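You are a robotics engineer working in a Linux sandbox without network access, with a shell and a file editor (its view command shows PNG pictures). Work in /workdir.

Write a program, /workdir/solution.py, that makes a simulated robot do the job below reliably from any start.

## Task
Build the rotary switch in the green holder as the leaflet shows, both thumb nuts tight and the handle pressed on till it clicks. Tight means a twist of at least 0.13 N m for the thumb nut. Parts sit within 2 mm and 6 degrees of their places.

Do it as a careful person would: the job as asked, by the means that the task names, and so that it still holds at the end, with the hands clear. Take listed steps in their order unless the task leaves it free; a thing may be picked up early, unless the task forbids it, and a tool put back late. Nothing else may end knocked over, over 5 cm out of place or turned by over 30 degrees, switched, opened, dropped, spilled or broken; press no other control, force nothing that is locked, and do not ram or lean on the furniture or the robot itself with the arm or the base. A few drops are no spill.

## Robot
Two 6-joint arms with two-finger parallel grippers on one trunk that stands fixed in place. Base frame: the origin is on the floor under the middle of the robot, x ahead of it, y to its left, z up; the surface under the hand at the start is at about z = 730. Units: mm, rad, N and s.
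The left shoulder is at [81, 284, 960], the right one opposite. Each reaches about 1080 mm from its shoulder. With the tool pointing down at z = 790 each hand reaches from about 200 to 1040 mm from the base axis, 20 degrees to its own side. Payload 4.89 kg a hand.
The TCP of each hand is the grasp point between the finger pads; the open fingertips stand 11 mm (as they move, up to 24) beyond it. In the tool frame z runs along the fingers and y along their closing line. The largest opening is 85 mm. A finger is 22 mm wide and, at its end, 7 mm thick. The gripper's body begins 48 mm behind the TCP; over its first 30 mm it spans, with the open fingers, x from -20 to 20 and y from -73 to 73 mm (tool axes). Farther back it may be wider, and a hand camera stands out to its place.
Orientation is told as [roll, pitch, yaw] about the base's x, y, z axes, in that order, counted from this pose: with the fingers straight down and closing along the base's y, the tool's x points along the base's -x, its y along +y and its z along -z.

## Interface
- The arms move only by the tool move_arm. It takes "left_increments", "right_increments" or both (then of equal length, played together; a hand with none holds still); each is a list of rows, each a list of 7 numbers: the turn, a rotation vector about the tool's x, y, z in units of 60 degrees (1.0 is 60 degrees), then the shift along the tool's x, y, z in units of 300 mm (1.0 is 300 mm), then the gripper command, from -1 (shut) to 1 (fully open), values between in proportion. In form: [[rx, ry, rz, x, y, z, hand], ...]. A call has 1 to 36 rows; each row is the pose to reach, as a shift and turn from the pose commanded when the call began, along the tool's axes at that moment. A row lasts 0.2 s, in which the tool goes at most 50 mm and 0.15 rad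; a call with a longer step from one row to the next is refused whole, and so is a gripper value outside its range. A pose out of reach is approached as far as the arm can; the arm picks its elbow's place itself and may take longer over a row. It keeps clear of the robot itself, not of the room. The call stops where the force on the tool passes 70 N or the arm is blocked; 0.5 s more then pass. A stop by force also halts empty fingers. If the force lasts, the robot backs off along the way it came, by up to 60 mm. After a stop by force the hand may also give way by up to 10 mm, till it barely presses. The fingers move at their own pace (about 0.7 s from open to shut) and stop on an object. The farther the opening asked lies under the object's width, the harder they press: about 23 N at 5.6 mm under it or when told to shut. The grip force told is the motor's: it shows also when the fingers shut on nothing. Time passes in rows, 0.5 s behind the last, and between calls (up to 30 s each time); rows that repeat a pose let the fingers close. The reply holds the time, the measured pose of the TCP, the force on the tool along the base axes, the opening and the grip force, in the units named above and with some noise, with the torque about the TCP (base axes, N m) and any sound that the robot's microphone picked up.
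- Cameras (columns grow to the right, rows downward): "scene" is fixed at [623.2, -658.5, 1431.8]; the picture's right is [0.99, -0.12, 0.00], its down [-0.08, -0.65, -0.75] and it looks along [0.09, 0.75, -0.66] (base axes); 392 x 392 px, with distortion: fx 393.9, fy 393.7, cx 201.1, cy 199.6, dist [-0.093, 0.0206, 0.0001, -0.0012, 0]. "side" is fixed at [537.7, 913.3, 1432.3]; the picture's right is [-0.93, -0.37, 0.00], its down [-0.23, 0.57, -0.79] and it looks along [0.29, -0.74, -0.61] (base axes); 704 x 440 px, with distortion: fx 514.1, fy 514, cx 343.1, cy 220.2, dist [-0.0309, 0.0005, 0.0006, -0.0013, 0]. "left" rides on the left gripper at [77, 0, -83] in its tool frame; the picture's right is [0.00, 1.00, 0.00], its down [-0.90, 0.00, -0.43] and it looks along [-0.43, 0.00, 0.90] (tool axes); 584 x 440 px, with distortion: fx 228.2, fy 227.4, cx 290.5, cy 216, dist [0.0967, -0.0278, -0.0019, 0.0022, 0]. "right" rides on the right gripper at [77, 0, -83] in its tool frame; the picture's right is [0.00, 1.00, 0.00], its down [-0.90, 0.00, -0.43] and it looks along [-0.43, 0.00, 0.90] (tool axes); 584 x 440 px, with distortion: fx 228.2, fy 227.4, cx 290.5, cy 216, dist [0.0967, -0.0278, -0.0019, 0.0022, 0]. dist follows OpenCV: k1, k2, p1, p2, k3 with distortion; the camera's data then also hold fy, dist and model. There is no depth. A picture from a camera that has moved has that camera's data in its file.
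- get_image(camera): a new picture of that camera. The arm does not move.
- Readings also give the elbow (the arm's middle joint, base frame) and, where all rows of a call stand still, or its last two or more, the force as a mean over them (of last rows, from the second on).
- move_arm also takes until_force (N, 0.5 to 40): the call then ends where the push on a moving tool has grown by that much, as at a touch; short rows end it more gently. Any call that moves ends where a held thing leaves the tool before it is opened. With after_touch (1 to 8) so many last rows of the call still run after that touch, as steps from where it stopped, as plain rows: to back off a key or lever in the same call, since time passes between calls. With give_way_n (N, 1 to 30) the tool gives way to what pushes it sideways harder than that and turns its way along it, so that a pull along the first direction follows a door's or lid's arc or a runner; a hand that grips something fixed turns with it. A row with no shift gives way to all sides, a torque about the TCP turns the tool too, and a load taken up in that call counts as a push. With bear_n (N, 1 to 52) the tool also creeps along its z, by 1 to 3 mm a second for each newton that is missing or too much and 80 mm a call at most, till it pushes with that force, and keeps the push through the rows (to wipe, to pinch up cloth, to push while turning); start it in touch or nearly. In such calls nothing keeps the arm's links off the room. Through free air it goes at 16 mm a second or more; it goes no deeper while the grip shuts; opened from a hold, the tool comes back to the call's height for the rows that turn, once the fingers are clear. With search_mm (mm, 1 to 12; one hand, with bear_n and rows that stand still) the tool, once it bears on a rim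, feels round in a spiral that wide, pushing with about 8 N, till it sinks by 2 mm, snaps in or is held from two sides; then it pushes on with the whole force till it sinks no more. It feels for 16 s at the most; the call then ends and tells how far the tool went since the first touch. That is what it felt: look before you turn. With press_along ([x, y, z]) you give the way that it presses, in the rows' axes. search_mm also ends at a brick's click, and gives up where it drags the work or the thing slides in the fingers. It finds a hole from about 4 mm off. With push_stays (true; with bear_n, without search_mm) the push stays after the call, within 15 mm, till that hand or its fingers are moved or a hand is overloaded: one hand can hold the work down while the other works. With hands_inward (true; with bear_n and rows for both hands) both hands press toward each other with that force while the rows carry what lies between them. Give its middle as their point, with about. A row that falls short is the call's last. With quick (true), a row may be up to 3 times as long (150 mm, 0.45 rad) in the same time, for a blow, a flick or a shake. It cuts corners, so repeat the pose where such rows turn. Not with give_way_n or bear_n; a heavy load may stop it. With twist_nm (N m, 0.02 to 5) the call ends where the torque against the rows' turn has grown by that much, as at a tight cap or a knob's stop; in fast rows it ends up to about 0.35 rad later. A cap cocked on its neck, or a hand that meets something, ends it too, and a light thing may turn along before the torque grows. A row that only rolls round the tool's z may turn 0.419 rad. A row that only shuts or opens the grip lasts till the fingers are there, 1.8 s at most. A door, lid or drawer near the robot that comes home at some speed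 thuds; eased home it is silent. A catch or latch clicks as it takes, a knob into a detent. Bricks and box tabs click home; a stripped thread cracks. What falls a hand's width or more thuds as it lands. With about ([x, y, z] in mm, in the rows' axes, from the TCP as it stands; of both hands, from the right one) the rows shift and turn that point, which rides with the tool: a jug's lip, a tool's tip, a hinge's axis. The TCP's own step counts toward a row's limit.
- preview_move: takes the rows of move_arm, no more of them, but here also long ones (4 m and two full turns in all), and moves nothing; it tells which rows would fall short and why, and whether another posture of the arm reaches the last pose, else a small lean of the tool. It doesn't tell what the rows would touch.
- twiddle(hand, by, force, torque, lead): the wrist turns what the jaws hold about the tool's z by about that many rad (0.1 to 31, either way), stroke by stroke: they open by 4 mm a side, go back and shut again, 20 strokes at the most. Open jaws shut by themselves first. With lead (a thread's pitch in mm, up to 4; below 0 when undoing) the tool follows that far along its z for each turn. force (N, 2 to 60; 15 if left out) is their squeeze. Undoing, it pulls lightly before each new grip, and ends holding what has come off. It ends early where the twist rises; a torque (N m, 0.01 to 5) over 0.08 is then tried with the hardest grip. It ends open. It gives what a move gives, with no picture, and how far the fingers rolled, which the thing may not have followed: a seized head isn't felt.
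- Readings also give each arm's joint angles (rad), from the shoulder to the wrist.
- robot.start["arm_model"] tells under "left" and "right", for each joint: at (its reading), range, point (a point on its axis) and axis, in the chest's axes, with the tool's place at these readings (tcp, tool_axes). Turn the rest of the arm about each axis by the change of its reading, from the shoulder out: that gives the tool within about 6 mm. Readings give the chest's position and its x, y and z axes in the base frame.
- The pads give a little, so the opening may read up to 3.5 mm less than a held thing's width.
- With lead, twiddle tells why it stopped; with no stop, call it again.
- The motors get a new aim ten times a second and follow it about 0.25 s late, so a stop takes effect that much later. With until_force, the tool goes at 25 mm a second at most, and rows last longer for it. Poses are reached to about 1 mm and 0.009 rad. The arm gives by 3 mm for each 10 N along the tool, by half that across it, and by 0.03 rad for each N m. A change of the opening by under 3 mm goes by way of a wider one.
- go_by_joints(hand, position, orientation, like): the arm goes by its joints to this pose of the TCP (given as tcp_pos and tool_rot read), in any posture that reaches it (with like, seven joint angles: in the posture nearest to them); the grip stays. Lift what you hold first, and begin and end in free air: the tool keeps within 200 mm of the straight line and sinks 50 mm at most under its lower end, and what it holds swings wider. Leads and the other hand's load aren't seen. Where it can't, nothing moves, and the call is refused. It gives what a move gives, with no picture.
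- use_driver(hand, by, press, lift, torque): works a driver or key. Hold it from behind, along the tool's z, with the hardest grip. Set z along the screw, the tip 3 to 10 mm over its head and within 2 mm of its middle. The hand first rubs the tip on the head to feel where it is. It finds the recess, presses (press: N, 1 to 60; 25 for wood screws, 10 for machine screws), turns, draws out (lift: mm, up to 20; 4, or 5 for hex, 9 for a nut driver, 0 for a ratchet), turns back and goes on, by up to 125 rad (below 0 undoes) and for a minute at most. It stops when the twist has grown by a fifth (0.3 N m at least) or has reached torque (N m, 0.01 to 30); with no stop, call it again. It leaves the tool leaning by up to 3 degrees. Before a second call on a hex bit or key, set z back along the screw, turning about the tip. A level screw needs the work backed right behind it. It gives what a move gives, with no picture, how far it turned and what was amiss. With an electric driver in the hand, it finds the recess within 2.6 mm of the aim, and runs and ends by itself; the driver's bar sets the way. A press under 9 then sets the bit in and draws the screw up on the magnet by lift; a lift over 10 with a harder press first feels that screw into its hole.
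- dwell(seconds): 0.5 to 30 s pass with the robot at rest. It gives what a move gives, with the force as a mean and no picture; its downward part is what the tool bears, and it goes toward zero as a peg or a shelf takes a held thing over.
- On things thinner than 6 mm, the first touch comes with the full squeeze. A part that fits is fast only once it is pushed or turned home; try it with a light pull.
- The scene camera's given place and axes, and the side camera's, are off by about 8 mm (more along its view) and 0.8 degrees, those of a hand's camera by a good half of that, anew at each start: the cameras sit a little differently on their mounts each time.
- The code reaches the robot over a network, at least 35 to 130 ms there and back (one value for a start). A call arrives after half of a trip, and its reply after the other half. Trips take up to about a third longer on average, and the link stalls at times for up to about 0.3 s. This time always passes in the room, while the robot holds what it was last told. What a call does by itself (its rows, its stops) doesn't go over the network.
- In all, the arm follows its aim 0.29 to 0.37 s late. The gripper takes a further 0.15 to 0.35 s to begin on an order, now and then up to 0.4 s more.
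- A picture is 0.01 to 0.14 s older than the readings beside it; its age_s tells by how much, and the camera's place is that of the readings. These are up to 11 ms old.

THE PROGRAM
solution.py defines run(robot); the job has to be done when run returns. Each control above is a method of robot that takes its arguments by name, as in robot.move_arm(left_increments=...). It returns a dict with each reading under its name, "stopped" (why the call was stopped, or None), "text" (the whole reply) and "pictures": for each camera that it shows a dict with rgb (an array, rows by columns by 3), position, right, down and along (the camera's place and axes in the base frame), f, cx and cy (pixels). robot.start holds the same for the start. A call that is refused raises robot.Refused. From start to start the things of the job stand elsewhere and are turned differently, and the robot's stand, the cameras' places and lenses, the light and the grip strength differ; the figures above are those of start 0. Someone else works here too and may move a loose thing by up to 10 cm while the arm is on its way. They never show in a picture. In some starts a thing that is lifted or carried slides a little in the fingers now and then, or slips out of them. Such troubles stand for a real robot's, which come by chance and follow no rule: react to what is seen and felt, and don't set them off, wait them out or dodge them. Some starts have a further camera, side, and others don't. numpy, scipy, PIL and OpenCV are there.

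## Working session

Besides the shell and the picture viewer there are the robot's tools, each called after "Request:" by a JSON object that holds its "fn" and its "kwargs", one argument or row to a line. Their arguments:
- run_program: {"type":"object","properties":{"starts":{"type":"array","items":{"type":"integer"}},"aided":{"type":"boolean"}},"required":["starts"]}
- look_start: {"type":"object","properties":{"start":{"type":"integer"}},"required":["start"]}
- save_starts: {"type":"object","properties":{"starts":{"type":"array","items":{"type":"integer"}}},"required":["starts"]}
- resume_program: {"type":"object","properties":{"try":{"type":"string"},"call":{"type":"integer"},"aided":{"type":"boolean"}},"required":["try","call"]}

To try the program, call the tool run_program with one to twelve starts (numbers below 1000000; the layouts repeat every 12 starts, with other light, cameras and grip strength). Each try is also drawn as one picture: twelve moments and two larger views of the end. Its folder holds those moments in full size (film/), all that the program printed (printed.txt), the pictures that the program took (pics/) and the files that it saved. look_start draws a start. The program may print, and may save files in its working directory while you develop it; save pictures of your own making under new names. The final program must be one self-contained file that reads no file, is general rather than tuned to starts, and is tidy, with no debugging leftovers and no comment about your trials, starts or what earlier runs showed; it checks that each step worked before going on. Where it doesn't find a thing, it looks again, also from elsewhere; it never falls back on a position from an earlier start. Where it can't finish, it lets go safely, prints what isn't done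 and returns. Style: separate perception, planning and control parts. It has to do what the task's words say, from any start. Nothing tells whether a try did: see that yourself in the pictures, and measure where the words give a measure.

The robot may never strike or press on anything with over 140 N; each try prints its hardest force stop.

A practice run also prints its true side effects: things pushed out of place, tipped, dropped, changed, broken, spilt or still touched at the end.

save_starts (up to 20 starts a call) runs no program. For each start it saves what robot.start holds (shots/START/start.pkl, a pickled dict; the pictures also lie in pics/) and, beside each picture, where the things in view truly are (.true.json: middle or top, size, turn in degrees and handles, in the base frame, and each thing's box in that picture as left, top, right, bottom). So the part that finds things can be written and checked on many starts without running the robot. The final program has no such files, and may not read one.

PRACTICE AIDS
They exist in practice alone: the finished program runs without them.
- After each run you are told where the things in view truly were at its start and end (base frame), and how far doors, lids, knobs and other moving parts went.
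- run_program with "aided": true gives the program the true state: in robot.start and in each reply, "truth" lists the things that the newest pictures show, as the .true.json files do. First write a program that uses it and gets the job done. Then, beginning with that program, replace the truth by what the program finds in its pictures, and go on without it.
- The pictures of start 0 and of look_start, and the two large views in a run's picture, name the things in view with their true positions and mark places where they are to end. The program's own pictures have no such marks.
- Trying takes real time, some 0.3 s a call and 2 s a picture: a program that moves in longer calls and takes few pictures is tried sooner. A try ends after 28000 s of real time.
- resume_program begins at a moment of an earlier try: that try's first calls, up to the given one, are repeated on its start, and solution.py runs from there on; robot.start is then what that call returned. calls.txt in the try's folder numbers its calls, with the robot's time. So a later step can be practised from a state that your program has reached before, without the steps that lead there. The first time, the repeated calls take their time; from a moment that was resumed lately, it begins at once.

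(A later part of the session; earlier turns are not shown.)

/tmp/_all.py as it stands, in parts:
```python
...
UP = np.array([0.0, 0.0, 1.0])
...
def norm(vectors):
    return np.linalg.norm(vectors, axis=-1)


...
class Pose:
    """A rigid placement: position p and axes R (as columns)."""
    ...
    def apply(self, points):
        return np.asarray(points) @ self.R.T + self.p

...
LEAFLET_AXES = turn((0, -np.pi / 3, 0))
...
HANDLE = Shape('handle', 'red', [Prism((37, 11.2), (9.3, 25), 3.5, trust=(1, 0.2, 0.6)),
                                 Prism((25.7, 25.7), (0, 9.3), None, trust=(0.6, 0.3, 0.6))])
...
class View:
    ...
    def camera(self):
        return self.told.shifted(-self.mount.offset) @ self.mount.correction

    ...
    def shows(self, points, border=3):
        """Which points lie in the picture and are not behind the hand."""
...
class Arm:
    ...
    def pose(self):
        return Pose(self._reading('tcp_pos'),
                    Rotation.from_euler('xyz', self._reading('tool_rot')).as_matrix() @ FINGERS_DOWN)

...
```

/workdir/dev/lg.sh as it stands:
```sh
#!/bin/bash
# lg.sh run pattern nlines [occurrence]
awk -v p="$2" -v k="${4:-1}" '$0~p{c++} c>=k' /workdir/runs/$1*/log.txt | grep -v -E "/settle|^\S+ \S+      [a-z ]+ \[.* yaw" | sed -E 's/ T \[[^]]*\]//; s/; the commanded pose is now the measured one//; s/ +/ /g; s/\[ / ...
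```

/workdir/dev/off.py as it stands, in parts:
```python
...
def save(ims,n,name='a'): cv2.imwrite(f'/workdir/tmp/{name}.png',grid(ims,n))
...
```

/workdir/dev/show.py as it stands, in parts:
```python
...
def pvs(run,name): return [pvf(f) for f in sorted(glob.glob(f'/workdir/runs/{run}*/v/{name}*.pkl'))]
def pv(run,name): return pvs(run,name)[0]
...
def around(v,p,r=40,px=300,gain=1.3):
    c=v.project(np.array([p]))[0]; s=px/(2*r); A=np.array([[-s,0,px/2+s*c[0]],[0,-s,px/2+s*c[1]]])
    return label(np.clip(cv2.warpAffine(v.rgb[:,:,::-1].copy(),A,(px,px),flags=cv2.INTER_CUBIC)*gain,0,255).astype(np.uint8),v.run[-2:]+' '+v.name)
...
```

View /workdir/tmp/a.png

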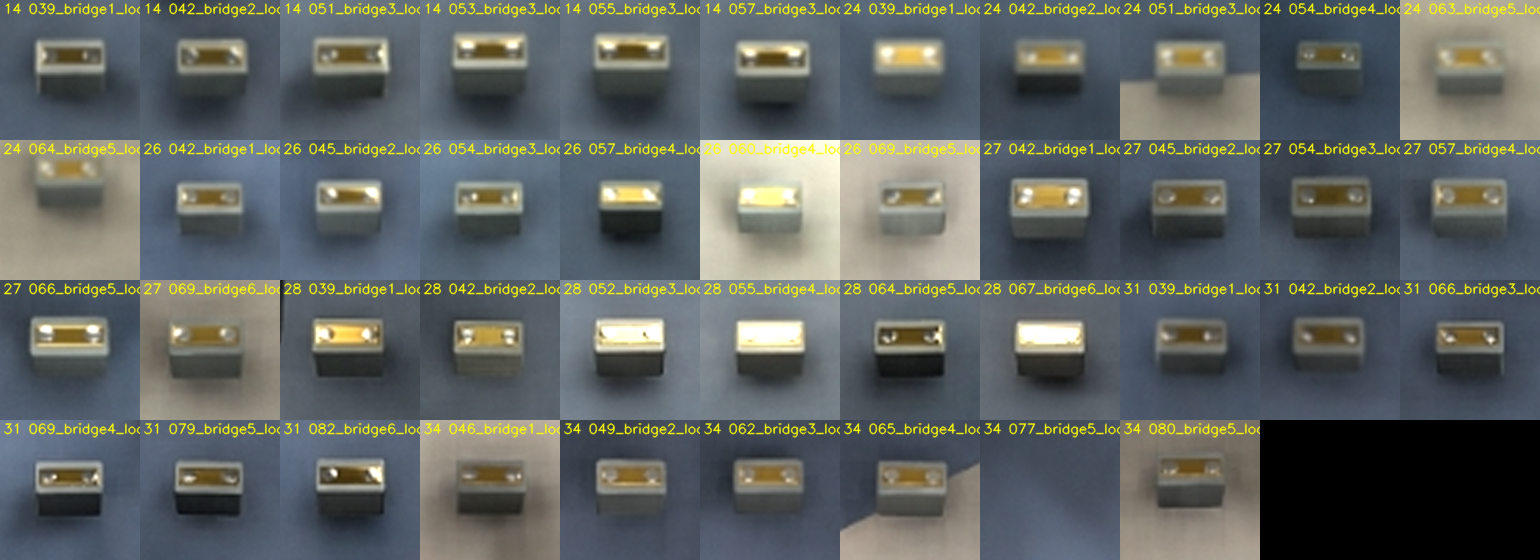

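```bash
cd /workdir/dev; python - <<'E'
from show import *
ims=[around(pv('017_start26',n),(835,-213,735),r,250,1.2) for n,r in (('058',20),('059',20),('072',30),('075',30),('076',30))]+[around(pv('017_start26',n),(621,55,805),r,250,1.2) for n,r in (('078',40),)]
ims+=[around(pv('017_start26','077'),(621,55,845),40,250,1.2),around(pv('017_start26','079'),(621,55,805),40,250,1.2)]
save(ims,6)
E
./lg.sh 017_start27 "STEP bridge 6" 16; ./lg.sh 017_start27 "STEP thumb nut 2" 26
```

```text
[325 729] STEP bridge 6 cpu 90
[325 729] TAKE bridge [599.86 43.47 730. ] yaw 45.3 0.46 left Grip(along='x', width=16, tip=5.5, offset=-6.5, pivot=10.0) pitch 0.0 open 38
[326 736] l _take/travel 22 p [595. 48.9 788.1] F [1. -0.3 -0.4] gap 38.1 0.0 
[327 736] LOOK 069_bridge6_look_at
[327 736] SEEN ('bridge', '[-1.02 -9.01 -0. ] [0. -0. 1.26]', 0.42)
[327 736] STEP bridge 6 cpu 90
[327 736] TAKE bridge [594.18 50.53 730. ] yaw -133.4 1.0 left Grip(along='x', width=16, tip=5.5, offset=-6.5, pivot=10.0) pitch 0.0 open 38
[328 739] l _take/travel 12 p [589.9 54.5 789.1] F [-0.4 -1.1 -0.4] gap 38.1 0.1 
[329 739] LOOK 070_bridge6_look_at
[329 739] SEEN ('bridge', '[-0.17 0.35 -0. ] [-0. 0. -0.5]', 0.47)
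[330 742] l _take/feel 3 {'until_force': 6} p [590.2 54.8 761.8] F [-0.2 0.2 0.3] gap 38.1 0.0 
[332 744] l _take/set_gap 1 p [590.3 54.8 759.8] F [0.2 -0.2 1. ] gap 15.9 38.8 
[333 746] l _take/shift 3 p [589.3 54.2 773.7] F [-0.4 0.8 -0.7] gap 15.9 39.3 
[334 750] l _fit/travel 21 p [765. 154.4 871.7] F [0.1 0.6 0.7] gap 15.9 39.1 
[335 750] LOOK 071_bridge6_fit
[335 750] HELD bridge 6 [0. 0.38 -0. ] [-0.78 0. -0. ] 0.29 as is 0.3 seat moved [-0.58 0.71 0. ] [-0. 0. -0.1]
[462 994] STEP thumb nut 2 cpu 95
[462 994] TAKE thumb nut [870.83 -31.87 730. ] yaw -2.0 0.66 right Grip(along='y', width=17.2, tip=1.8, offset=0.0, pivot=10.0) pitch 0.0 open 39.2
[463 1001] l park/travel 30 p [417.9 466.9 1051.3] F [0.4 0. 0.2] gap 85.0 0.0 
[464 1003] l park/travel 4 p [418. 466.8 1051.3] F [0.2 0.6 0.5] gap 85.0 0.1 
[465 1010] r _take/travel 30 p [812.4 -87.5 870.3] F [-0.5 -0.6 0.1] gap 39.2 0.0 
[466 1013] r _take/travel 11 p [870.9 -30.9 793.4] F [0.1 0.4 0.6] gap 39.2 0.0 
[467 1013] LOOK 082_thumbnut2_look_at
[467 1013] SEEN ('thumb nut', '[0.86 0.39 0. ] [-0. 0. -0.29]', 0.67)
[469 1017] r _take/feel 3 {'until_force': 6} p [871.6 -31.3 756.4] F [-0.6 -0.2 -0.1] gap 39.2 0.0 
[470 1018] r _take/set_gap 1 p [871.6 -31.3 756.3] F [-0.5 0.1 0.1] gap 17.7 39.2 
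[471 1019] r _take/shift 3 p [872.5 -30.9 769.8] F [-0.1 -0.5 -0.8] gap 17.7 38.7 
[471 1019] PUT [719.95 54.49 730. ] yaw 90.0
[472 1023] r _put_down/travel 18 p [718.8 56.4 775.6] F [0.3 -0.2 -0.7] gap 0.0 28.3 stopped in row 17 (right hand): the held thing left the tool
[472 1023] RECOVER Trouble('the thumb nut left the fingers')
[473 1025] r let_go/set_gap 1 p [718.8 56.3 775.6] F [-0.2 0.7 -0.9] gap 7.8 0.1 
[474 1026] r _recover/shift 5 p [718.8 56.6 805.6] F [-0.4 -0.8 0.1] gap 7.8 0.1 
[475 1033] r view/travel 28 p [764.1 30.5 874.8] F [0. 0.6 0.4] gap 85.1 0.0 
[476 1033] LOOK 083_thumbnut2_look_round
[477 1039] r view/travel 26 p [724.5 108.9 876. ] F [0.2 -0.4 -0.3] gap 85.1 0.1 
[478 1039] LOOK 084_thumbnut2_look_round
[478 1039] NOTE leaflet [181.5 15. 4.5] 0.53 stand [904.68 19.54 730. ] yaw 90.1
[478 1039] STEP thumb nut 2 cpu 99
[478 1039] TAKE thumb nut [743.8 41.83 730. ] yaw -0.1 0.71 left Grip(along='y', width=17.2, tip=1.8, offset=0.0, pivot=10.0) pitch 0.0 open 39.2
[479 1049] r park/travel 30 p [458.8 -394.9 1034.3] F [-0.7 0.6 -0.2] gap 85.1 0.0 
[480 1051] r park/travel 10 p [420.1 -470.8 1050.3] F [0.2 -0.2 0.5] gap 85.1 0.2 
[481 1059] l _take/travel 30 p [734.2 57.9 869.2] F [0.5 -0.6 -0.2] gap 39.7 0.0 
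```

View /workdir/tmp/a.png

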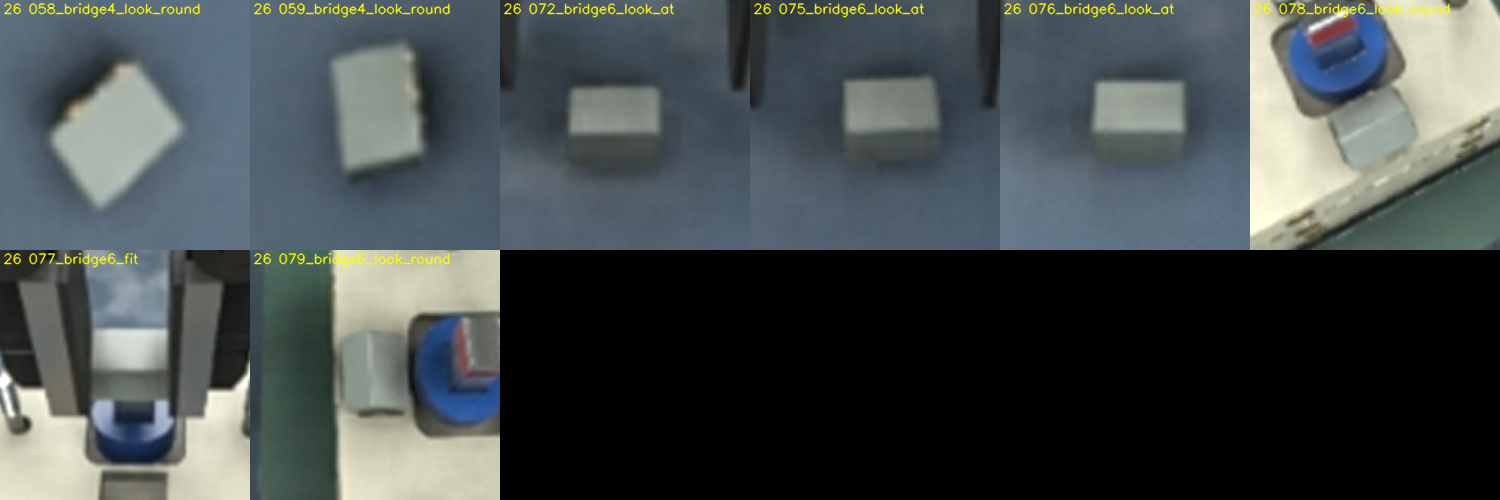

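```bash
cd /workdir/dev; ./lg.sh 017_start27 "HELD bridge 6" 12; ./lg.sh 017_start34 "STEP deck 2" 60 | grep -v -E "park|view/|LOOK"
```

```text
[335 750] HELD bridge 6 [0. 0.38 -0. ] [-0.78 0. -0. ] 0.29 as is 0.3 seat moved [-0.58 0.71 0. ] [-0. 0. -0.1]
[336 753] l _slide_in/feel 3 {'until_force': 6} p [765.6 154.3 839.2] F [0.1 -0.5 0.8] gap 15.9 38.7 stopped in row 2 (left hand): force
[336 753] RECOVER Trouble('the bridge met something over its place')
[336 753] PUT [679.95 154.49 730. ] yaw -90.0
[337 757] l _put_down/travel 16 p [673.8 153.6 775.7] F [0.8 -0.2 1. ] gap 15.9 38.5 
[338 759] l _put_down/feel 3 {'until_force': 4} p [672.8 153.9 759.8] F [0. -0.7 0.4] gap 15.9 38.9 stopped in row 2 (left hand): force
[339 760] l let_go/set_gap 1 p [672.8 154. 759.8] F [-0.3 0.2 -0.2] gap 30.1 0.1 
[340 762] l _put_down/shift 4 p [672.7 153.9 782.7] F [-0.2 -0.2 -0.4] gap 30.1 0.1 
[340 762] STEP bridge 6 cpu 91
[340 762] TAKE bridge [679.95 154.49 730. ] yaw -90.0 1.0 left Grip(along='x', width=16, tip=5.5, offset=-6.5, pivot=10.0) pitch 0.0 open 38
[341 765] l _take/travel 13 p [674.4 155.6 788. ] F [-0.9 1. 0.6] gap 38.1 0.1 
[342 765] LOOK 072_bridge6_look_at
[222 562] STEP deck 2 cpu 88
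[222 562] TAKE deck [828.27 307.73 730. ] yaw 51.3 0.74 left Grip(along='y', width=56, tip=8.5, offset=0.0, pivot=10.0) pitch 0.2 open 78
[225 579] l _take/travel 30 p [823.2 301.3 824.2] F [0.6 0. 0.2] gap 78.0 0.0 
[226 580] l _take/travel 4 p [822. 300.2 790.2] F [0.8 -0.6 0.5] gap 78.0 0.0 
[227 580] SEEN ('deck', '[0.16 0.27 0. ] [0. -0. -0.13]', 0.75)
[230 586] l _take/feel 3 {'until_force': 6} p [827. 306.4 759.9] F [-0.5 0.6 -0.8] gap 78.0 0.0 
[231 588] l _take/set_gap 1 p [827.2 306.2 760.2] F [-0.5 -0.3 -0.2] gap 56.0 25.3 
[232 589] l _take/shift 3 p [827.6 307.6 772.9] F [-0.5 0.1 -1.1] gap 56.0 25.7 
[233 596] l _fit/travel 31 p [838.9 -42.9 871.7] F [0. -0.2 -1.3] gap 56.0 25.0 
[234 596] HELD deck 2 [-0.17 0. -0.01] [-0. -2.5 0. ] 0.33 as is 0.12 seat moved [0. 0. 0.] [0. 0. 0.]
[235 598] l _slide_in/feel 3 {'until_force': 6} p [838.7 -42.9 864.2] F [-0.4 -0.2 0. ] gap 56.0 25.2 
[237 599] over [-0.11 0.4 62.12]
[238 603] l _slide_in/feel 4 {'until_force': 6} p [839.5 -43.5 805.4] F [0.5 0. 1.7] gap 56.0 25.2 stopped in row 3 (left hand): force
[238 603] over [-0.41 -0.7 2.22]
[239 611] l _slide_in/search_downward 3 {'bear_n': 8, 'search_mm': 3} p [837.5 -43.5 805.5] F [0.9 -1.3 1.7] gap 56.0 25.9 the left tool went since the first touch: [-2.2, -0.1, 0.2] stopped in row 3 
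[239 611] over [-1.66 -0.7 2.33]
[240 613] l _slide_in/shift 7 p [837.6 -43.6 869.4] F [0. 0.7 0.1] gap 56.0 26.2 
[242 615] l _slide_in/feel 3 {'until_force': 6} p [840. -43.1 865.6] F [-0.1 -0.4 -1.2] gap 56.0 25.4 
[242 615] over [-0.11 -0.15 62.41]
[243 619] l _slide_in/feel 4 {'until_force': 6} p [840.4 -42. 805. ] F [0.4 -0.2 0.6] gap 56.0 25.4 stopped in row 4 (left hand): force
[243 619] over [0.5 0.92 1.81]
[244 627] l _slide_in/search_downward 3 {'bear_n': 8, 'search_mm': 4.5} p [841.5 -44.2 804.8] F [-0.1 0.9 0.2] gap 56.0 25.3 the left tool went since the first touch: [0.9, -2.4, -0.2] stopped in row 
[244 627] over [1.39 -1.13 1.6 ]
[245 629] l _slide_in/shift 7 p [841.7 -45.1 869.5] F [0.1 -0.4 -0.7] gap 56.0 25.7 
[245 629] RECOVER Trouble('the deck does not go into its seat')
[245 629] PUT [709.9 -25.09 730. ] yaw 90.0
[246 635] l _put_down/travel 25 p [736.2 -30.7 796.8] F [0.8 0.6 -0.8] gap 56.0 25.9 
[247 638] l _put_down/travel 11 p [710.5 -27.2 777.3] F [-0.8 -0.4 -0.8] gap 56.0 25.2 
[248 639] l _put_down/feel 3 {'until_force': 4} p [709.7 -27.6 761.5] F [0.6 0. 0.6] gap 56.0 25.3 stopped in row 2 (left hand): force
[249 641] l let_go/set_gap 1 p [709.7 -27.6 761.5] F [0.1 0. 0.1] gap 70.9 0.1 
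[250 642] l _put_down/shift 4 p [710. -33.6 787.6] F [-0.3 0.4 -0.6] gap 70.9 0.1 
[250 642] STEP deck 2 cpu 89
[250 642] TAKE deck [709.9 -25.09 730. ] yaw 90.0 1.0 right Grip(along='y', width=56, tip=8.5, offset=0.0, pivot=10.0) pitch 0.0 open 78
[253 659] r _take/travel 30 p [711.6 -23.3 859.6] F [0. 0. -0.2] gap 78.6 0.0 
[254 661] r _take/travel 7 p [710.8 -23.1 789.6] F [0.1 -0.4 -0.5] gap 78.6 0.0 
[255 661] SEEN ('deck', '[-0.3 0.24 -0. ] [-0. -0. -0.25]', 0.76)
[257 665] r _take/feel 3 {'until_force': 6} p [709.7 -25.8 759.1] F [-0.8 -0.4 0.1] gap 78.6 0.1 
[258 667] r _take/set_gap 1 p [709.7 -25.8 759.2] F [0. -1. -0.4] gap 55.9 25.8 
[259 668] r _take/shift 3 p [710.1 -25.6 773.7] F [0.1 0.1 -0.6] gap 55.9 25.5 
[260 673] r _fit/travel 17 p [840.6 -44.7 871.9] F [-0.7 -0.3 -0.5] gap 55.9 25.5 
[261 673] HELD deck 2 [0.07 0. -0. ] [-0. -0.12 -0. ] 0.67 as is 0.67 seat moved [0. 0. 0.] [0. 0. 0.]
[262 674] r _slide_in/feel 3 {'until_force': 6} p [841.5 -44.2 864.3] F [-0.2 0.2 -0.7] gap 55.9 25.8 
[266 678] over [0.05 -0.56 61.8 ]
[267 682] r _slide_in/feel 4 {'until_force': 6} p [840.7 -45.5 802.2] F [-0.6 1.2 2.3] gap 55.9 25.9 
[267 682] over [0.86 -0.06 -0. ]
[268 683] r let_go/set_gap 1 p [840.4 -45.6 801.1] F [-0.5 0.2 -0.1] gap 61.6 0.1 
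[269 686] r _fit/shift 8 p [839.3 -45.1 874.3] F [1.6 0.7 0.5] gap 61.6 0.0 
[270 687] r _check_fitted/set_gap 1 p [839.3 -45.1 874.3] F [-0.4 0.4 -0.5] gap 85.4 0.1 
[271 687] PLACED deck [0.18 -0.57 0.08] [-0.15 -0.11 -0.22] 0.75
[271 687] STEP yellow cam cpu 90
[271 687] TAKE yellow cam [980.73 -79.78 730. ] yaw -22.4 0.77 right Grip(along='x', width=19, tip=2.0, offset=0.0, pivot=10.0) pitch -0.48 open 41
```

```bash
cd /workdir/dev; ls ../tmp/*.png | head -40; python - <<'E'
from show import *
best=None
for v in pvs('017_start28','0[0-3]')+pvs('017_start31','0[0-3]'):
    if v.raw['leaflet'] is None: continue
    L=Pose(v.raw['leaflet'],LEAFLET_AXES); c=L.apply([(x,y,1) for x in (10,150,290) for y in (-200,0,200)])
    s=v.shows(c).mean(); d=norm(v.camera.p-c[4])
    if s>.7: print(v.run,v.name,s,round(d))
E
```

```text
../tmp/a.png
../tmp/b.png
../tmp/scenes.png
```

```bash
cd /workdir/dev; grep -h search_down ../runs/017*/log.txt | sed -E 's/.*(the (left|right) tool went)/\1/' | cut -c1-250 | sed -E 's/\[[^]]*\]//; s/left|right//g' | sort | uniq -c; ./lg.sh 017_start34 "TAKE yellow cam" 200 | grep -v -E "park|view/|LOOK" | awk '/TAKE yellow/{c++} c<3' | head -34
```

```text
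      6 the  tool went since the first touch: 
      9 the  tool went since the first touch:  stopped in row 3 ( hand): it sank and bears again, or is held from two sides; the commanded pose is now the measured one
[271 687] TAKE yellow cam [980.73 -79.78 730. ] yaw -22.4 0.77 right Grip(along='x', width=19, tip=2.0, offset=0.0, pivot=10.0) pitch -0.48 open 41
[272 694] r _take/travel 24 p [936.7 -84.6 876.8] F [0.5 0.5 0.5] gap 41.3 0.0 
[273 698] r _take/travel 16 p [975.8 -98.2 788.7] F [0.4 0.1 0.1] gap 41.3 0.0 
[274 698] SEEN ('yellow cam', '[-0.42 0.37 -0. ] [0. -0. -0.12]', 0.81)
[276 702] r _take/feel 3 {'until_force': 6} p [977.6 -87.8 759.4] F [0.5 0.5 -0.6] gap 41.3 0.1 
[278 704] r _take/set_gap 1 p [978. -86.4 758.9] F [-0.5 -0.4 0.5] gap 18.6 26.0 
[279 705] r _take/shift 3 p [977.4 -86.7 772.5] F [0.7 0.6 -0.3] gap 18.6 25.9 
[279 705] PUT [729.9 -45.09 730. ] yaw 90.0
[280 711] r _put_down/travel 23 p [857.3 -65.1 873.6] F [-0.1 -0.4 -0.7] gap 18.6 26.1 
[281 716] r _put_down/travel 20 p [736.8 -45.4 791.6] F [0.1 -0.1 0.2] gap 18.6 25.7 
[282 718] r _put_down/travel 8 p [724.8 -44.5 776.3] F [0. -0.7 -0.4] gap 18.6 25.4 
[283 720] r _put_down/feel 3 {'until_force': 4} p [724.6 -43.4 759.1] F [1.4 0.2 2.7] gap 18.6 25.4 
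[283 720] RECOVER Trouble('the yellow cam did not come to rest on the table')
[283 720] PUT [729.9 -45.09 730. ] yaw 90.0
[284 723] r _put_down/travel 10 p [725.5 -43.3 777.2] F [0.1 -0.3 -0.2] gap 18.6 26.4 
[285 725] r _put_down/feel 3 {'until_force': 4} p [726.3 -42.9 759. ] F [0.7 0.3 -0.2] gap 18.6 25.7 stopped in row 3 (right hand): force
[286 726] r let_go/set_gap 1 p [726.3 -42.9 759. ] F [-0.2 0. 0. ] gap 32.5 0.0 
[287 728] r _put_down/shift 4 p [715.3 -43.5 779.8] F [-0.8 0.1 -0.1] gap 32.5 0.1 
[287 728] STEP yellow cam cpu 92
[287 728] TAKE yellow cam [729.9 -45.09 730. ] yaw 90.0 1.0 right Grip(along='x', width=19, tip=5.5, offset=0.0, pivot=10.0) pitch 0.0 open 41
[288 734] r _take/travel 26 p [726.8 -45. 869.9] F [-0.3 -0.8 0.2] gap 41.6 0.1 
[289 737] r _take/travel 12 p [729.9 -45.7 790.2] F [0. -0.5 0.3] gap 41.6 0.0 
[290 737] SEEN ('yellow cam', '[-2.36 3.77 -0. ] [0. -0. -0.19]', 0.77)
[290 737] STEP yellow cam cpu 92
```

```bash
cd /workdir/dev; ./lg.sh 017_start34 "STEP deck 3" 22 | grep -v -E "park|view/|LOOK"; ./lg.sh 017_start34 "STEP thumb nut 1" 22 | grep -v -E "park|view/|LOOK";  ./lg.sh 017_start34 "STEP thumb nut 2" 12 | grep -v -E "park|view/"; ls ../runs/017_start34/v | tail -32 | tr '\n' ' '
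```

```text
[349 842] STEP deck 3 cpu 96
[349 842] TAKE deck [868.24 116.68 730. ] yaw 45.3 0.72 left Grip(along='y', width=56, tip=8.5, offset=0.0, pivot=10.0) pitch 0.2 open 78
[352 859] l _take/travel 30 p [832.3 135.2 861.9] F [0.4 0.3 0.2] gap 78.0 0.0 
[353 861] l _take/travel 9 p [862.9 111.1 789.9] F [-0.3 -0.3 -0.5] gap 78.0 0.0 
[354 861] SEEN ('deck', '[-0.12 0.29 -0. ] [0. -0. -0.04]', 0.78)
[355 864] l _take/feel 3 {'until_force': 6} p [867.5 114.9 760.7] F [-0.4 -0.2 -0.7] gap 78.0 0.1 
[359 869] l _take/set_gap 1 p [866.4 114.8 760.7] F [0.7 1.3 0.5] gap 56.1 25.4 
[360 871] l _take/shift 3 p [866.6 115.1 775.3] F [0.3 0. -0.3] gap 56.1 26.0 
[361 874] l _fit/travel 29 p [859.8 75. 794.5] F [0.5 1.2 0. ] gap 0.0 20.9 stopped in row 10 (left hand): the held thing left the tool
[361 874] RECOVER Trouble('the deck left the fingers')
[362 875] l let_go/set_gap 1 p [859.8 74.9 794.7] F [0.1 0.3 0.2] gap 8.1 0.1 
[363 877] l _recover/shift 5 p [859.8 74.8 825.4] F [-0.6 0.1 1. ] gap 8.1 0.1 
[367 889] NOTE leaflet [177. -1.5 4.5] 0.74 stand [954.66 -180.23 730. ] yaw 90.0
[367 889] STEP deck 3 cpu 102
[367 889] TAKE deck [869.28 111.3 730. ] yaw 41.9 0.76 left Grip(along='y', width=56, tip=8.5, offset=0.0, pivot=10.0) pitch 0.2 open 78
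[519 1203] STEP thumb nut 1 cpu 113
[519 1203] TAKE thumb nut [777.38 -336.8 730. ] yaw 1.6 0.71 right Grip(along='y', width=17.2, tip=1.8, offset=0.0, pivot=10.0) pitch 0.0 open 39.2
[520 1210] r _take/travel 25 p [777.1 -336.6 790.9] F [0. 0.1 -0.6] gap 39.7 0.2 
[521 1210] SEEN ('thumb nut', '[0.23 0.22 0. ] [0. 0. 2.02]', 0.71)
[522 1212] r _take/feel 3 {'until_force': 6} p [776.7 -336.9 756.5] F [0.6 -0.4 -0.4] gap 39.7 0.1 
[524 1215] r _take/set_gap 1 p [777.9 -336.6 756.9] F [-0.8 0.1 0.8] gap 16.9 25.3 
[525 1216] r _take/shift 3 p [778. -336.2 770.6] F [-0.2 0.2 -0.3] gap 16.9 25.7 
[526 1221] r _fit/travel 30 p [823.3 -138.9 789.2] F [0. 0.1 1. ] gap 0.0 21.0 stopped in row 20 (right hand): the held thing left the tool
[526 1221] RECOVER Trouble('the thumb nut left the fingers')
[527 1222] r let_go/set_gap 1 p [822.8 -139.5 788.4] F [0.6 -0.6 0.1] gap 7.9 0.1 
[528 1224] r _recover/shift 5 p [823. -139.5 818.5] F [-0.7 0. 0.7] gap 7.9 0.1 
[533 1238] NOTE leaflet [177. -1.5 4.5] 0.74 stand [954.66 -180.23 730. ] yaw 90.0
[533 1238] STEP thumb nut 1 cpu 117
[533 1238] TAKE thumb nut [965.54 -353.18 730. ] yaw 1.3 0.68 right Grip(along='y', width=17.2, tip=1.8, offset=0.0, pivot=10.0) pitch 0.0 open 39.2
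[534 1247] r _take/travel 24 p [964.8 -352.2 789.5] F [0.6 0.1 -0.2] gap 39.2 0.1 
[604 1399] STEP thumb nut 2 cpu 118
[604 1399] TAKE thumb nut [800.49 -168.98 730. ] yaw 0.3 0.37 right Grip(along='y', width=17.2, tip=1.8, offset=0.0, pivot=10.0) pitch 0.0 open 39.2
[605 1407] r _take/travel 29 p [800.8 -170.3 790.5] F [-0.4 0.4 -0.4] gap 39.7 0.0 
[606 1407] LOOK 097_thumbnut2_look_at
[606 1407] SEEN ('thumb nut', '[1.08 0.08 -0. ] [-0. 0. -0.24]', 0.38)
[609 1412] r _take/feel 3 {'until_force': 6} p [802.8 -168.9 757.3] F [0.7 0.3 0.3] gap 39.7 0.1 
[612 1415] r _take/set_gap 1 p [801.6 -169.3 756.2] F [-0.1 0.2 -0.4] gap 19.3 25.7 
[612 1415] RECOVER Trouble('the fingers shut to 19.3 mm on the thumb nut')
[613 1416] r let_go/set_gap 1 p [801.6 -169.3 756.2] F [0.4 -0.7 -0.6] gap 27.2 0.1 
[614 1418] r _recover/shift 5 p [800.1 -167.4 785.8] F [-0.5 0. -0.7] gap 27.2 0.0 
[616 1422] LOOK 098_thumbnut2_look_round
083_bridge6_look_at.pkl 084_bridge6_look_at.pkl 085_bridge6_fit.pkl 086_bridge6_check_fitted.pkl 087_frontplate_look_at.pkl 088_frontplate_look_at.pkl 089_frontplate_fit.pkl 090_frontplate_check_fitted.pkl 091_thumbnut1_look_at.pkl 092_thumbnut1_look_round.pkl 093_thumbnut1_look_round.pkl 094_thumbnut1_look_at.pkl 095_thumbnut1_fit.pkl 096_thumbnut1_check_fitted.pkl 097_thumbnut2_look_at.pkl 098_thumbnut2_look_round.pkl 099_thumbnut2_look_round.pkl 100_thumbnut2_look_at.pkl 101_thumbnut2_look_round.pkl 102_thumbnut2_look_round.pkl 103_thumbnut2_look_at.pkl 104_thumbnut2_look_round.pkl 105_thumbnut2_look_round.pkl 106_thumbnut2_look_at.pkl 107_thumbnut2_look_round.pkl 108_thumbnut2_look_round.pkl 109_thumbnut2_look_at.pkl 110_thumbnut2_look_round.pkl 111_thumbnut2_look_round.pkl 112_thumbnut2_look_at.pkl 113_thumbnut2_look_round.pkl 114_thumbnut2_look_round.pkl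 
```

```bash
cd /workdir/dev; python - <<'E'
from show import *
ims=[around(pv('017_start34',n),(801,-169,737),r,250,1.2) for n,r in (('092',20),('093',20),('097',30),('098',20),('109',30),('113',20))]
for r in ('017_start28','017_start31','017_start27'):
    for v in pvs(r,'*handle_look_[ar]')[:2]:
        h=[t for t in v.loose if t.shape is HANDLE][0]; ims.append(around(v,h.pose.p+UP*12,50 if 'at' in v.name[-3:] else 30,250,1.3))
save(ims,6)
E
grep -E "screw_down|PLACED thumb" ../runs/017_start28/log.txt | sed -E 's/p \[[^]]*\]//; s/ +/ /g' | awk '/twist|PLACED/' | cut -c1-260;  grep -E "screw_down|PLACED thumb" ../runs/017_start3[14]/log.txt ../runs/017_start27/log.txt -h| sed -E 's/p \[[^]]*\]//; s/ +/ /g' | awk '/twist|PLACED/' | sed -E 's/_screw_down.roll_to//; s/\{.*\}//; s/stopped in//' | cut -c1-100
```

```text
[454 1011] r _screw_down/roll_to 10 {'twist_nm': 0.2} F [-0.2 -0.3 0. ] T [-0.01 0.01 0.04] gap 16.7 30.1 
[457 1017] r _screw_down/roll_to 10 {'twist_nm': 0.2} F [ 0.8 -0.4 0.5] T [-0.01 0.03 0.05] gap 16.8 29.8 
[460 1024] r _screw_down/roll_to 10 {'twist_nm': 0.2} F [-1.1 0.6 0.4] T [-0.04 -0.02 0.02] gap 16.9 30.3 
[463 1030] r _screw_down/roll_to 10 {'twist_nm': 0.2} F [-2. 1.7 0. ] T [0.01 0. 0.11] gap 16.9 29.8 
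[466 1036] r _screw_down/roll_to 10 {'twist_nm': 0.2} F [0.8 0.3 0. ] T [-0.01 -0.03 -0.2 ] gap 17.0 30.0 stopped in row 5 (right hand): the torque grew by the amount asked; the commanded pose is now the measured one
[469 1042] r _screw_down/roll_to 23 {'twist_nm': 0.2} F [ 1.8 -0.1 1.2] T [ 0.02 -0.06 -0.12] gap 16.4 30.0 stopped in row 10 (right hand): the torque grew by the amount asked; the commanded pose is now the measured one
[473 1046] PLACED thumb nut [ 0.83 0.02 -0.79] [2.4 0.62 0.02] 0.71
[532 1177] r _screw_down/roll_to 10 {'twist_nm': 0.2} F [ 0. -0.5 0.4] T [-0.01 -0.01 -0.03] gap 16.8 29.9 
[535 1183] r _screw_down/roll_to 10 {'twist_nm': 0.2} F [ 0.1 -0.3 0.7] T [-0.02 0. 0. ] gap 16.8 29.9 
[538 1189] r _screw_down/roll_to 10 {'twist_nm': 0.2} F [-0.2 2.1 -0.4] T [0.09 0.04 0.05] gap 16.7 29.7 
[541 1196] r _screw_down/roll_to 10 {'twist_nm': 0.2} F [0.4 0.3 0.1] T [ 0. -0.01 0.08] gap 16.9 29.6 
[544 1201] r _screw_down/roll_to 10 {'twist_nm': 0.2} F [-1.3 -0.4 0.3] T [-0.04 0.05 -0.12] gap 16.3 29.8 stopped in row 6 (right hand): the torque grew by the amount asked; the commanded pose is now the measured one
[547 1205] r _screw_down/roll_to 23 {'twist_nm': 0.2} F [-1.1 0.5 0.3] T [-0.03 0. -0.12] gap 16.4 29.5 stopped in row 4 (right hand): the torque grew by the amount asked; the commanded pose is now the measured one
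[551 1211] PLACED thumb nut [ 0.7 0.56 -0.77] [0.55 0.4 0. ] 0.68
[464 1031] r  10  F [-0.6 -0.4 0.2] T [ 0. -0.01 0. ] gap 17.1 42.7 
[467 1038] r  10  F [-0.6 -0.5 0.7] T [ 0.01 0.01 -0.02] gap 17.5 42.8 
[470 1044] r  10  F [1. 0.2 0.2] T [-0.04 -0.03 -0.03] gap 17.9 42.9 
[473 1052] r  10  F [ 1.7 -0.3 0.2] T [ 0. -0.03 -0.13] gap 17.6 42.6  row 10 (right hand): the torq
[476 1057] r  23  F [-1.2 -0.7 -0.5] T [ 0.03 -0.02 -0.03] gap 17.2 43.6  row 4 (right hand): the to
[480 1062] PLACED thumb nut [0.68 0.54 0.05] [0.27 0.21 0.03] 0.65
[534 1187] r  10  F [-0.5 0.1 2.2] T [0.03 0.03 0.01] gap 17.3 42.9 
[537 1193] r  10  F [-0.5 0.2 -0.2] T [ 0.01 0.02 -0.04] gap 17.5 43.3 
[540 1199] r  10  F [ 1. -0.4 0.2] T [-0.03 0. 0.02] gap 18.2 43.3 
[543 1206] r  10  F [0.1 0.1 0.4] T [-0.02 -0.01 -0.06] gap 18.1 43.7  row 10 (right hand): the torq
[546 1210] r  23  F [0.2 0.2 0.1] T [ 0.03 -0.01 -0.03] gap 17.8 42.8  row 4 (right hand): the torqu
[550 1215] PLACED thumb nut [ 0.51 0.17 -0.51] [-0.04 0.12 0.06] 0.65
[585 1363] r  10  F [-0.6 -1. 2.8] T [-0.01 0.04 0.05] gap 16.8 25.3 
[588 1369] r  10  F [-0.5 -0.4 0.5] T [0.02 0. 0. ] gap 16.7 26.0 
[591 1376] r  10  F [ 0.1 -1. 1.6] T [0.03 0.04 0.07] gap 16.8 26.0 
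[594 1383] r  10  F [ 0.2 -0.6 -1. ] T [-0.06 0.03 0.04] gap 16.9 26.1 
[597 1390] r  10  F [-1.8 -1.2 0.5] T [ 0. -0.02 -0.09] gap 17.0 25.5  row 6 (right hand): the torqu
[600 1394] r  23  F [ 1.4 0.4 -0.1] T [ 0.02 -0.03 -0.14] gap 16.5 26.1  row 5 (right hand): the tor
[604 1399] PLACED thumb nut [ 0.67 -0.25 -1. ] [ 1.23 0.44 -0.04] 0.66
[443 958] l  10  F [-1.7 0.1 -0.5] T [-0.03 -0.05 0. ] gap 16.8 38.7 
[446 965] l  10  F [-2.6 -1.3 0.5] T [ 0.02 0.09 -0.01] gap 17.0 38.6 
[449 971] l  10  F [-1.3 2.2 0.7] T [0.05 0.06 0.03] gap 17.7 39.1 
[452 978] l  10  F [-0.9 0.9 -1. ] T [ 0.02 -0.01 0.13] gap 16.8 38.3 
[455 983] l  10  F [ 3.1 -0.1 0.7] T [-0.01 -0.05 -0.19] gap 16.9 38.7  row 5 (left hand): the torqu
[458 989] l  23  F [1.4 0.1 0.1] T [ 0.02 -0.05 -0.2 ] gap 16.2 38.7  row 8 (left hand): the torque 
[462 994] PLACED thumb nut [ 0.48 0.05 -1.29] [1.51 3.21 0.04] 0.66
[539 1183] l  10  F [ 1.2 0. -0.3] T [ 0.03 -0.04 -0.01] gap 17.1 38.9 
[542 1191] l  10  F [-0.8 -0.3 0.6] T [ 0.02 0.04 -0.03] gap 17.7 38.6 
[545 1198] l  10  F [0.1 0.6 2.7] T [ 0. 0.03 -0.01] gap 17.8 38.5 
[548 1204] l  10  F [ 0. -0.3 -0.1] T [-0.01 0.02 0.13] gap 18.1 38.8 
[551 1209] l  10  F [ 0.9 -0.4 0.8] T [-0.04 -0.01 0.08] gap 17.3 38.9  row 4 (left hand): the torqu
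[554 1214] l  23  F [-0.9 -0.2 0.3] T [ 0.01 0. -0.22] gap 16.6 38.7  row 6 (left hand): the torque 
[558 1219] PLACED thumb nut [-0.07 -0.38 -0.73] [ 1.17 2.91 -0.05] 0.67
```

View /workdir/tmp/a.png

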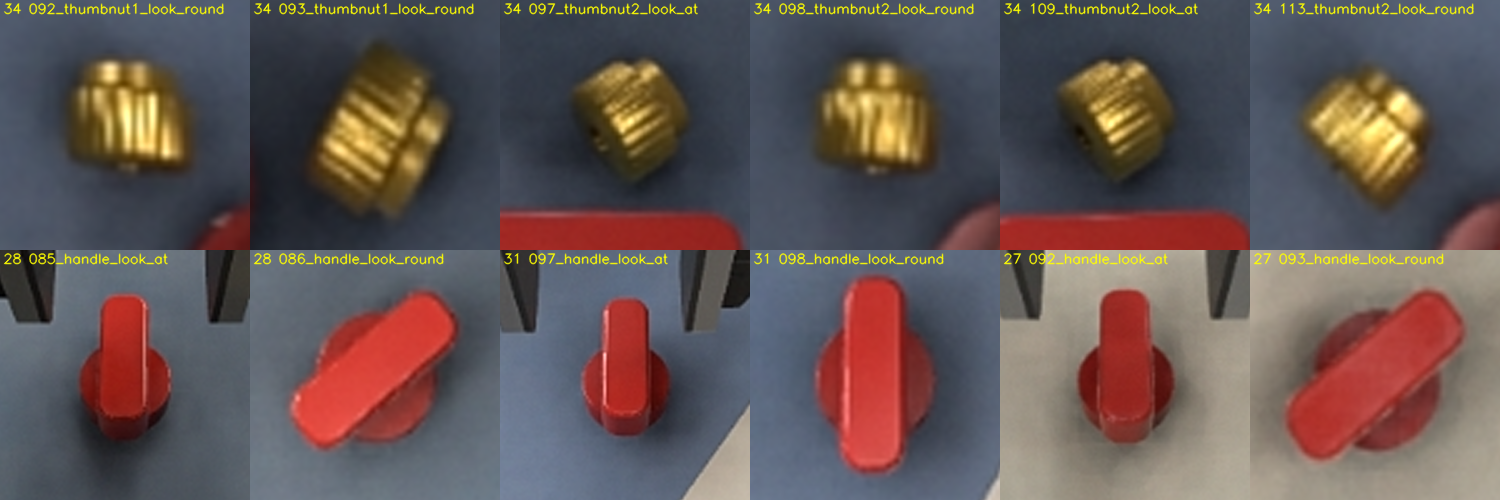

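```bash
cd /workdir; ls; wc -l src/*.py dev/*.py; ls runs | tail -20
```

```text
data
dev
pics
runs
shots
solution.py
src
start0
tmp
    12 src/a_head.py
   148 src/b_geometry.py
   306 src/c_kit.py
   421 src/d_perception.py
    91 src/e_bench.py
   256 src/f_planning.py
   188 src/g_control.py
   290 src/h_job.py
     4 dev/build.py
    13 dev/cam.py
    18 dev/e1.py
    49 dev/e2.py
    37 dev/e3.py
    31 dev/e4.py
     5 dev/lib.py
     8 dev/m1.py
    12 dev/m2.py
   144 dev/meas.py
    37 dev/mini.py
    19 dev/mosaic.py
    36 dev/off.py
    18 dev/sheet.py
    19 dev/show.py
    18 dev/t_bench.py
    12 dev/t_br.py
    11 dev/t_cal.py
    53 dev/t_dims.py
    22 dev/t_find.py
    21 dev/t_find2.py
    19 dev/t_leaf.py
    15 dev/t_map.py
    16 dev/t_p1.py
    21 dev/t_parts.py
    31 dev/t_plan.py
    11 dev/t_tmp.py
     9 dev/truth.py
    33 dev/x_collect.py
    27 dev/x_common.py
    64 dev/x_log.py
    57 dev/x_mech.py
     6 dev/x_nut.py
    18 dev/x_r2.py
    47 dev/x_r3.py
    55 dev/x_r4.py
    56 dev/x_r5.py
    57 dev/x_r6.py
  2841 total
008_start6
008_start7
008_start8
008_start9
009_start2
010_start2
011_start2
012_start2
013_start2
014_start2
015_start14
015_start17
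016_start14
016_start17
017_start24
017_start26
017_start27
017_start28
017_start31
017_start34
```

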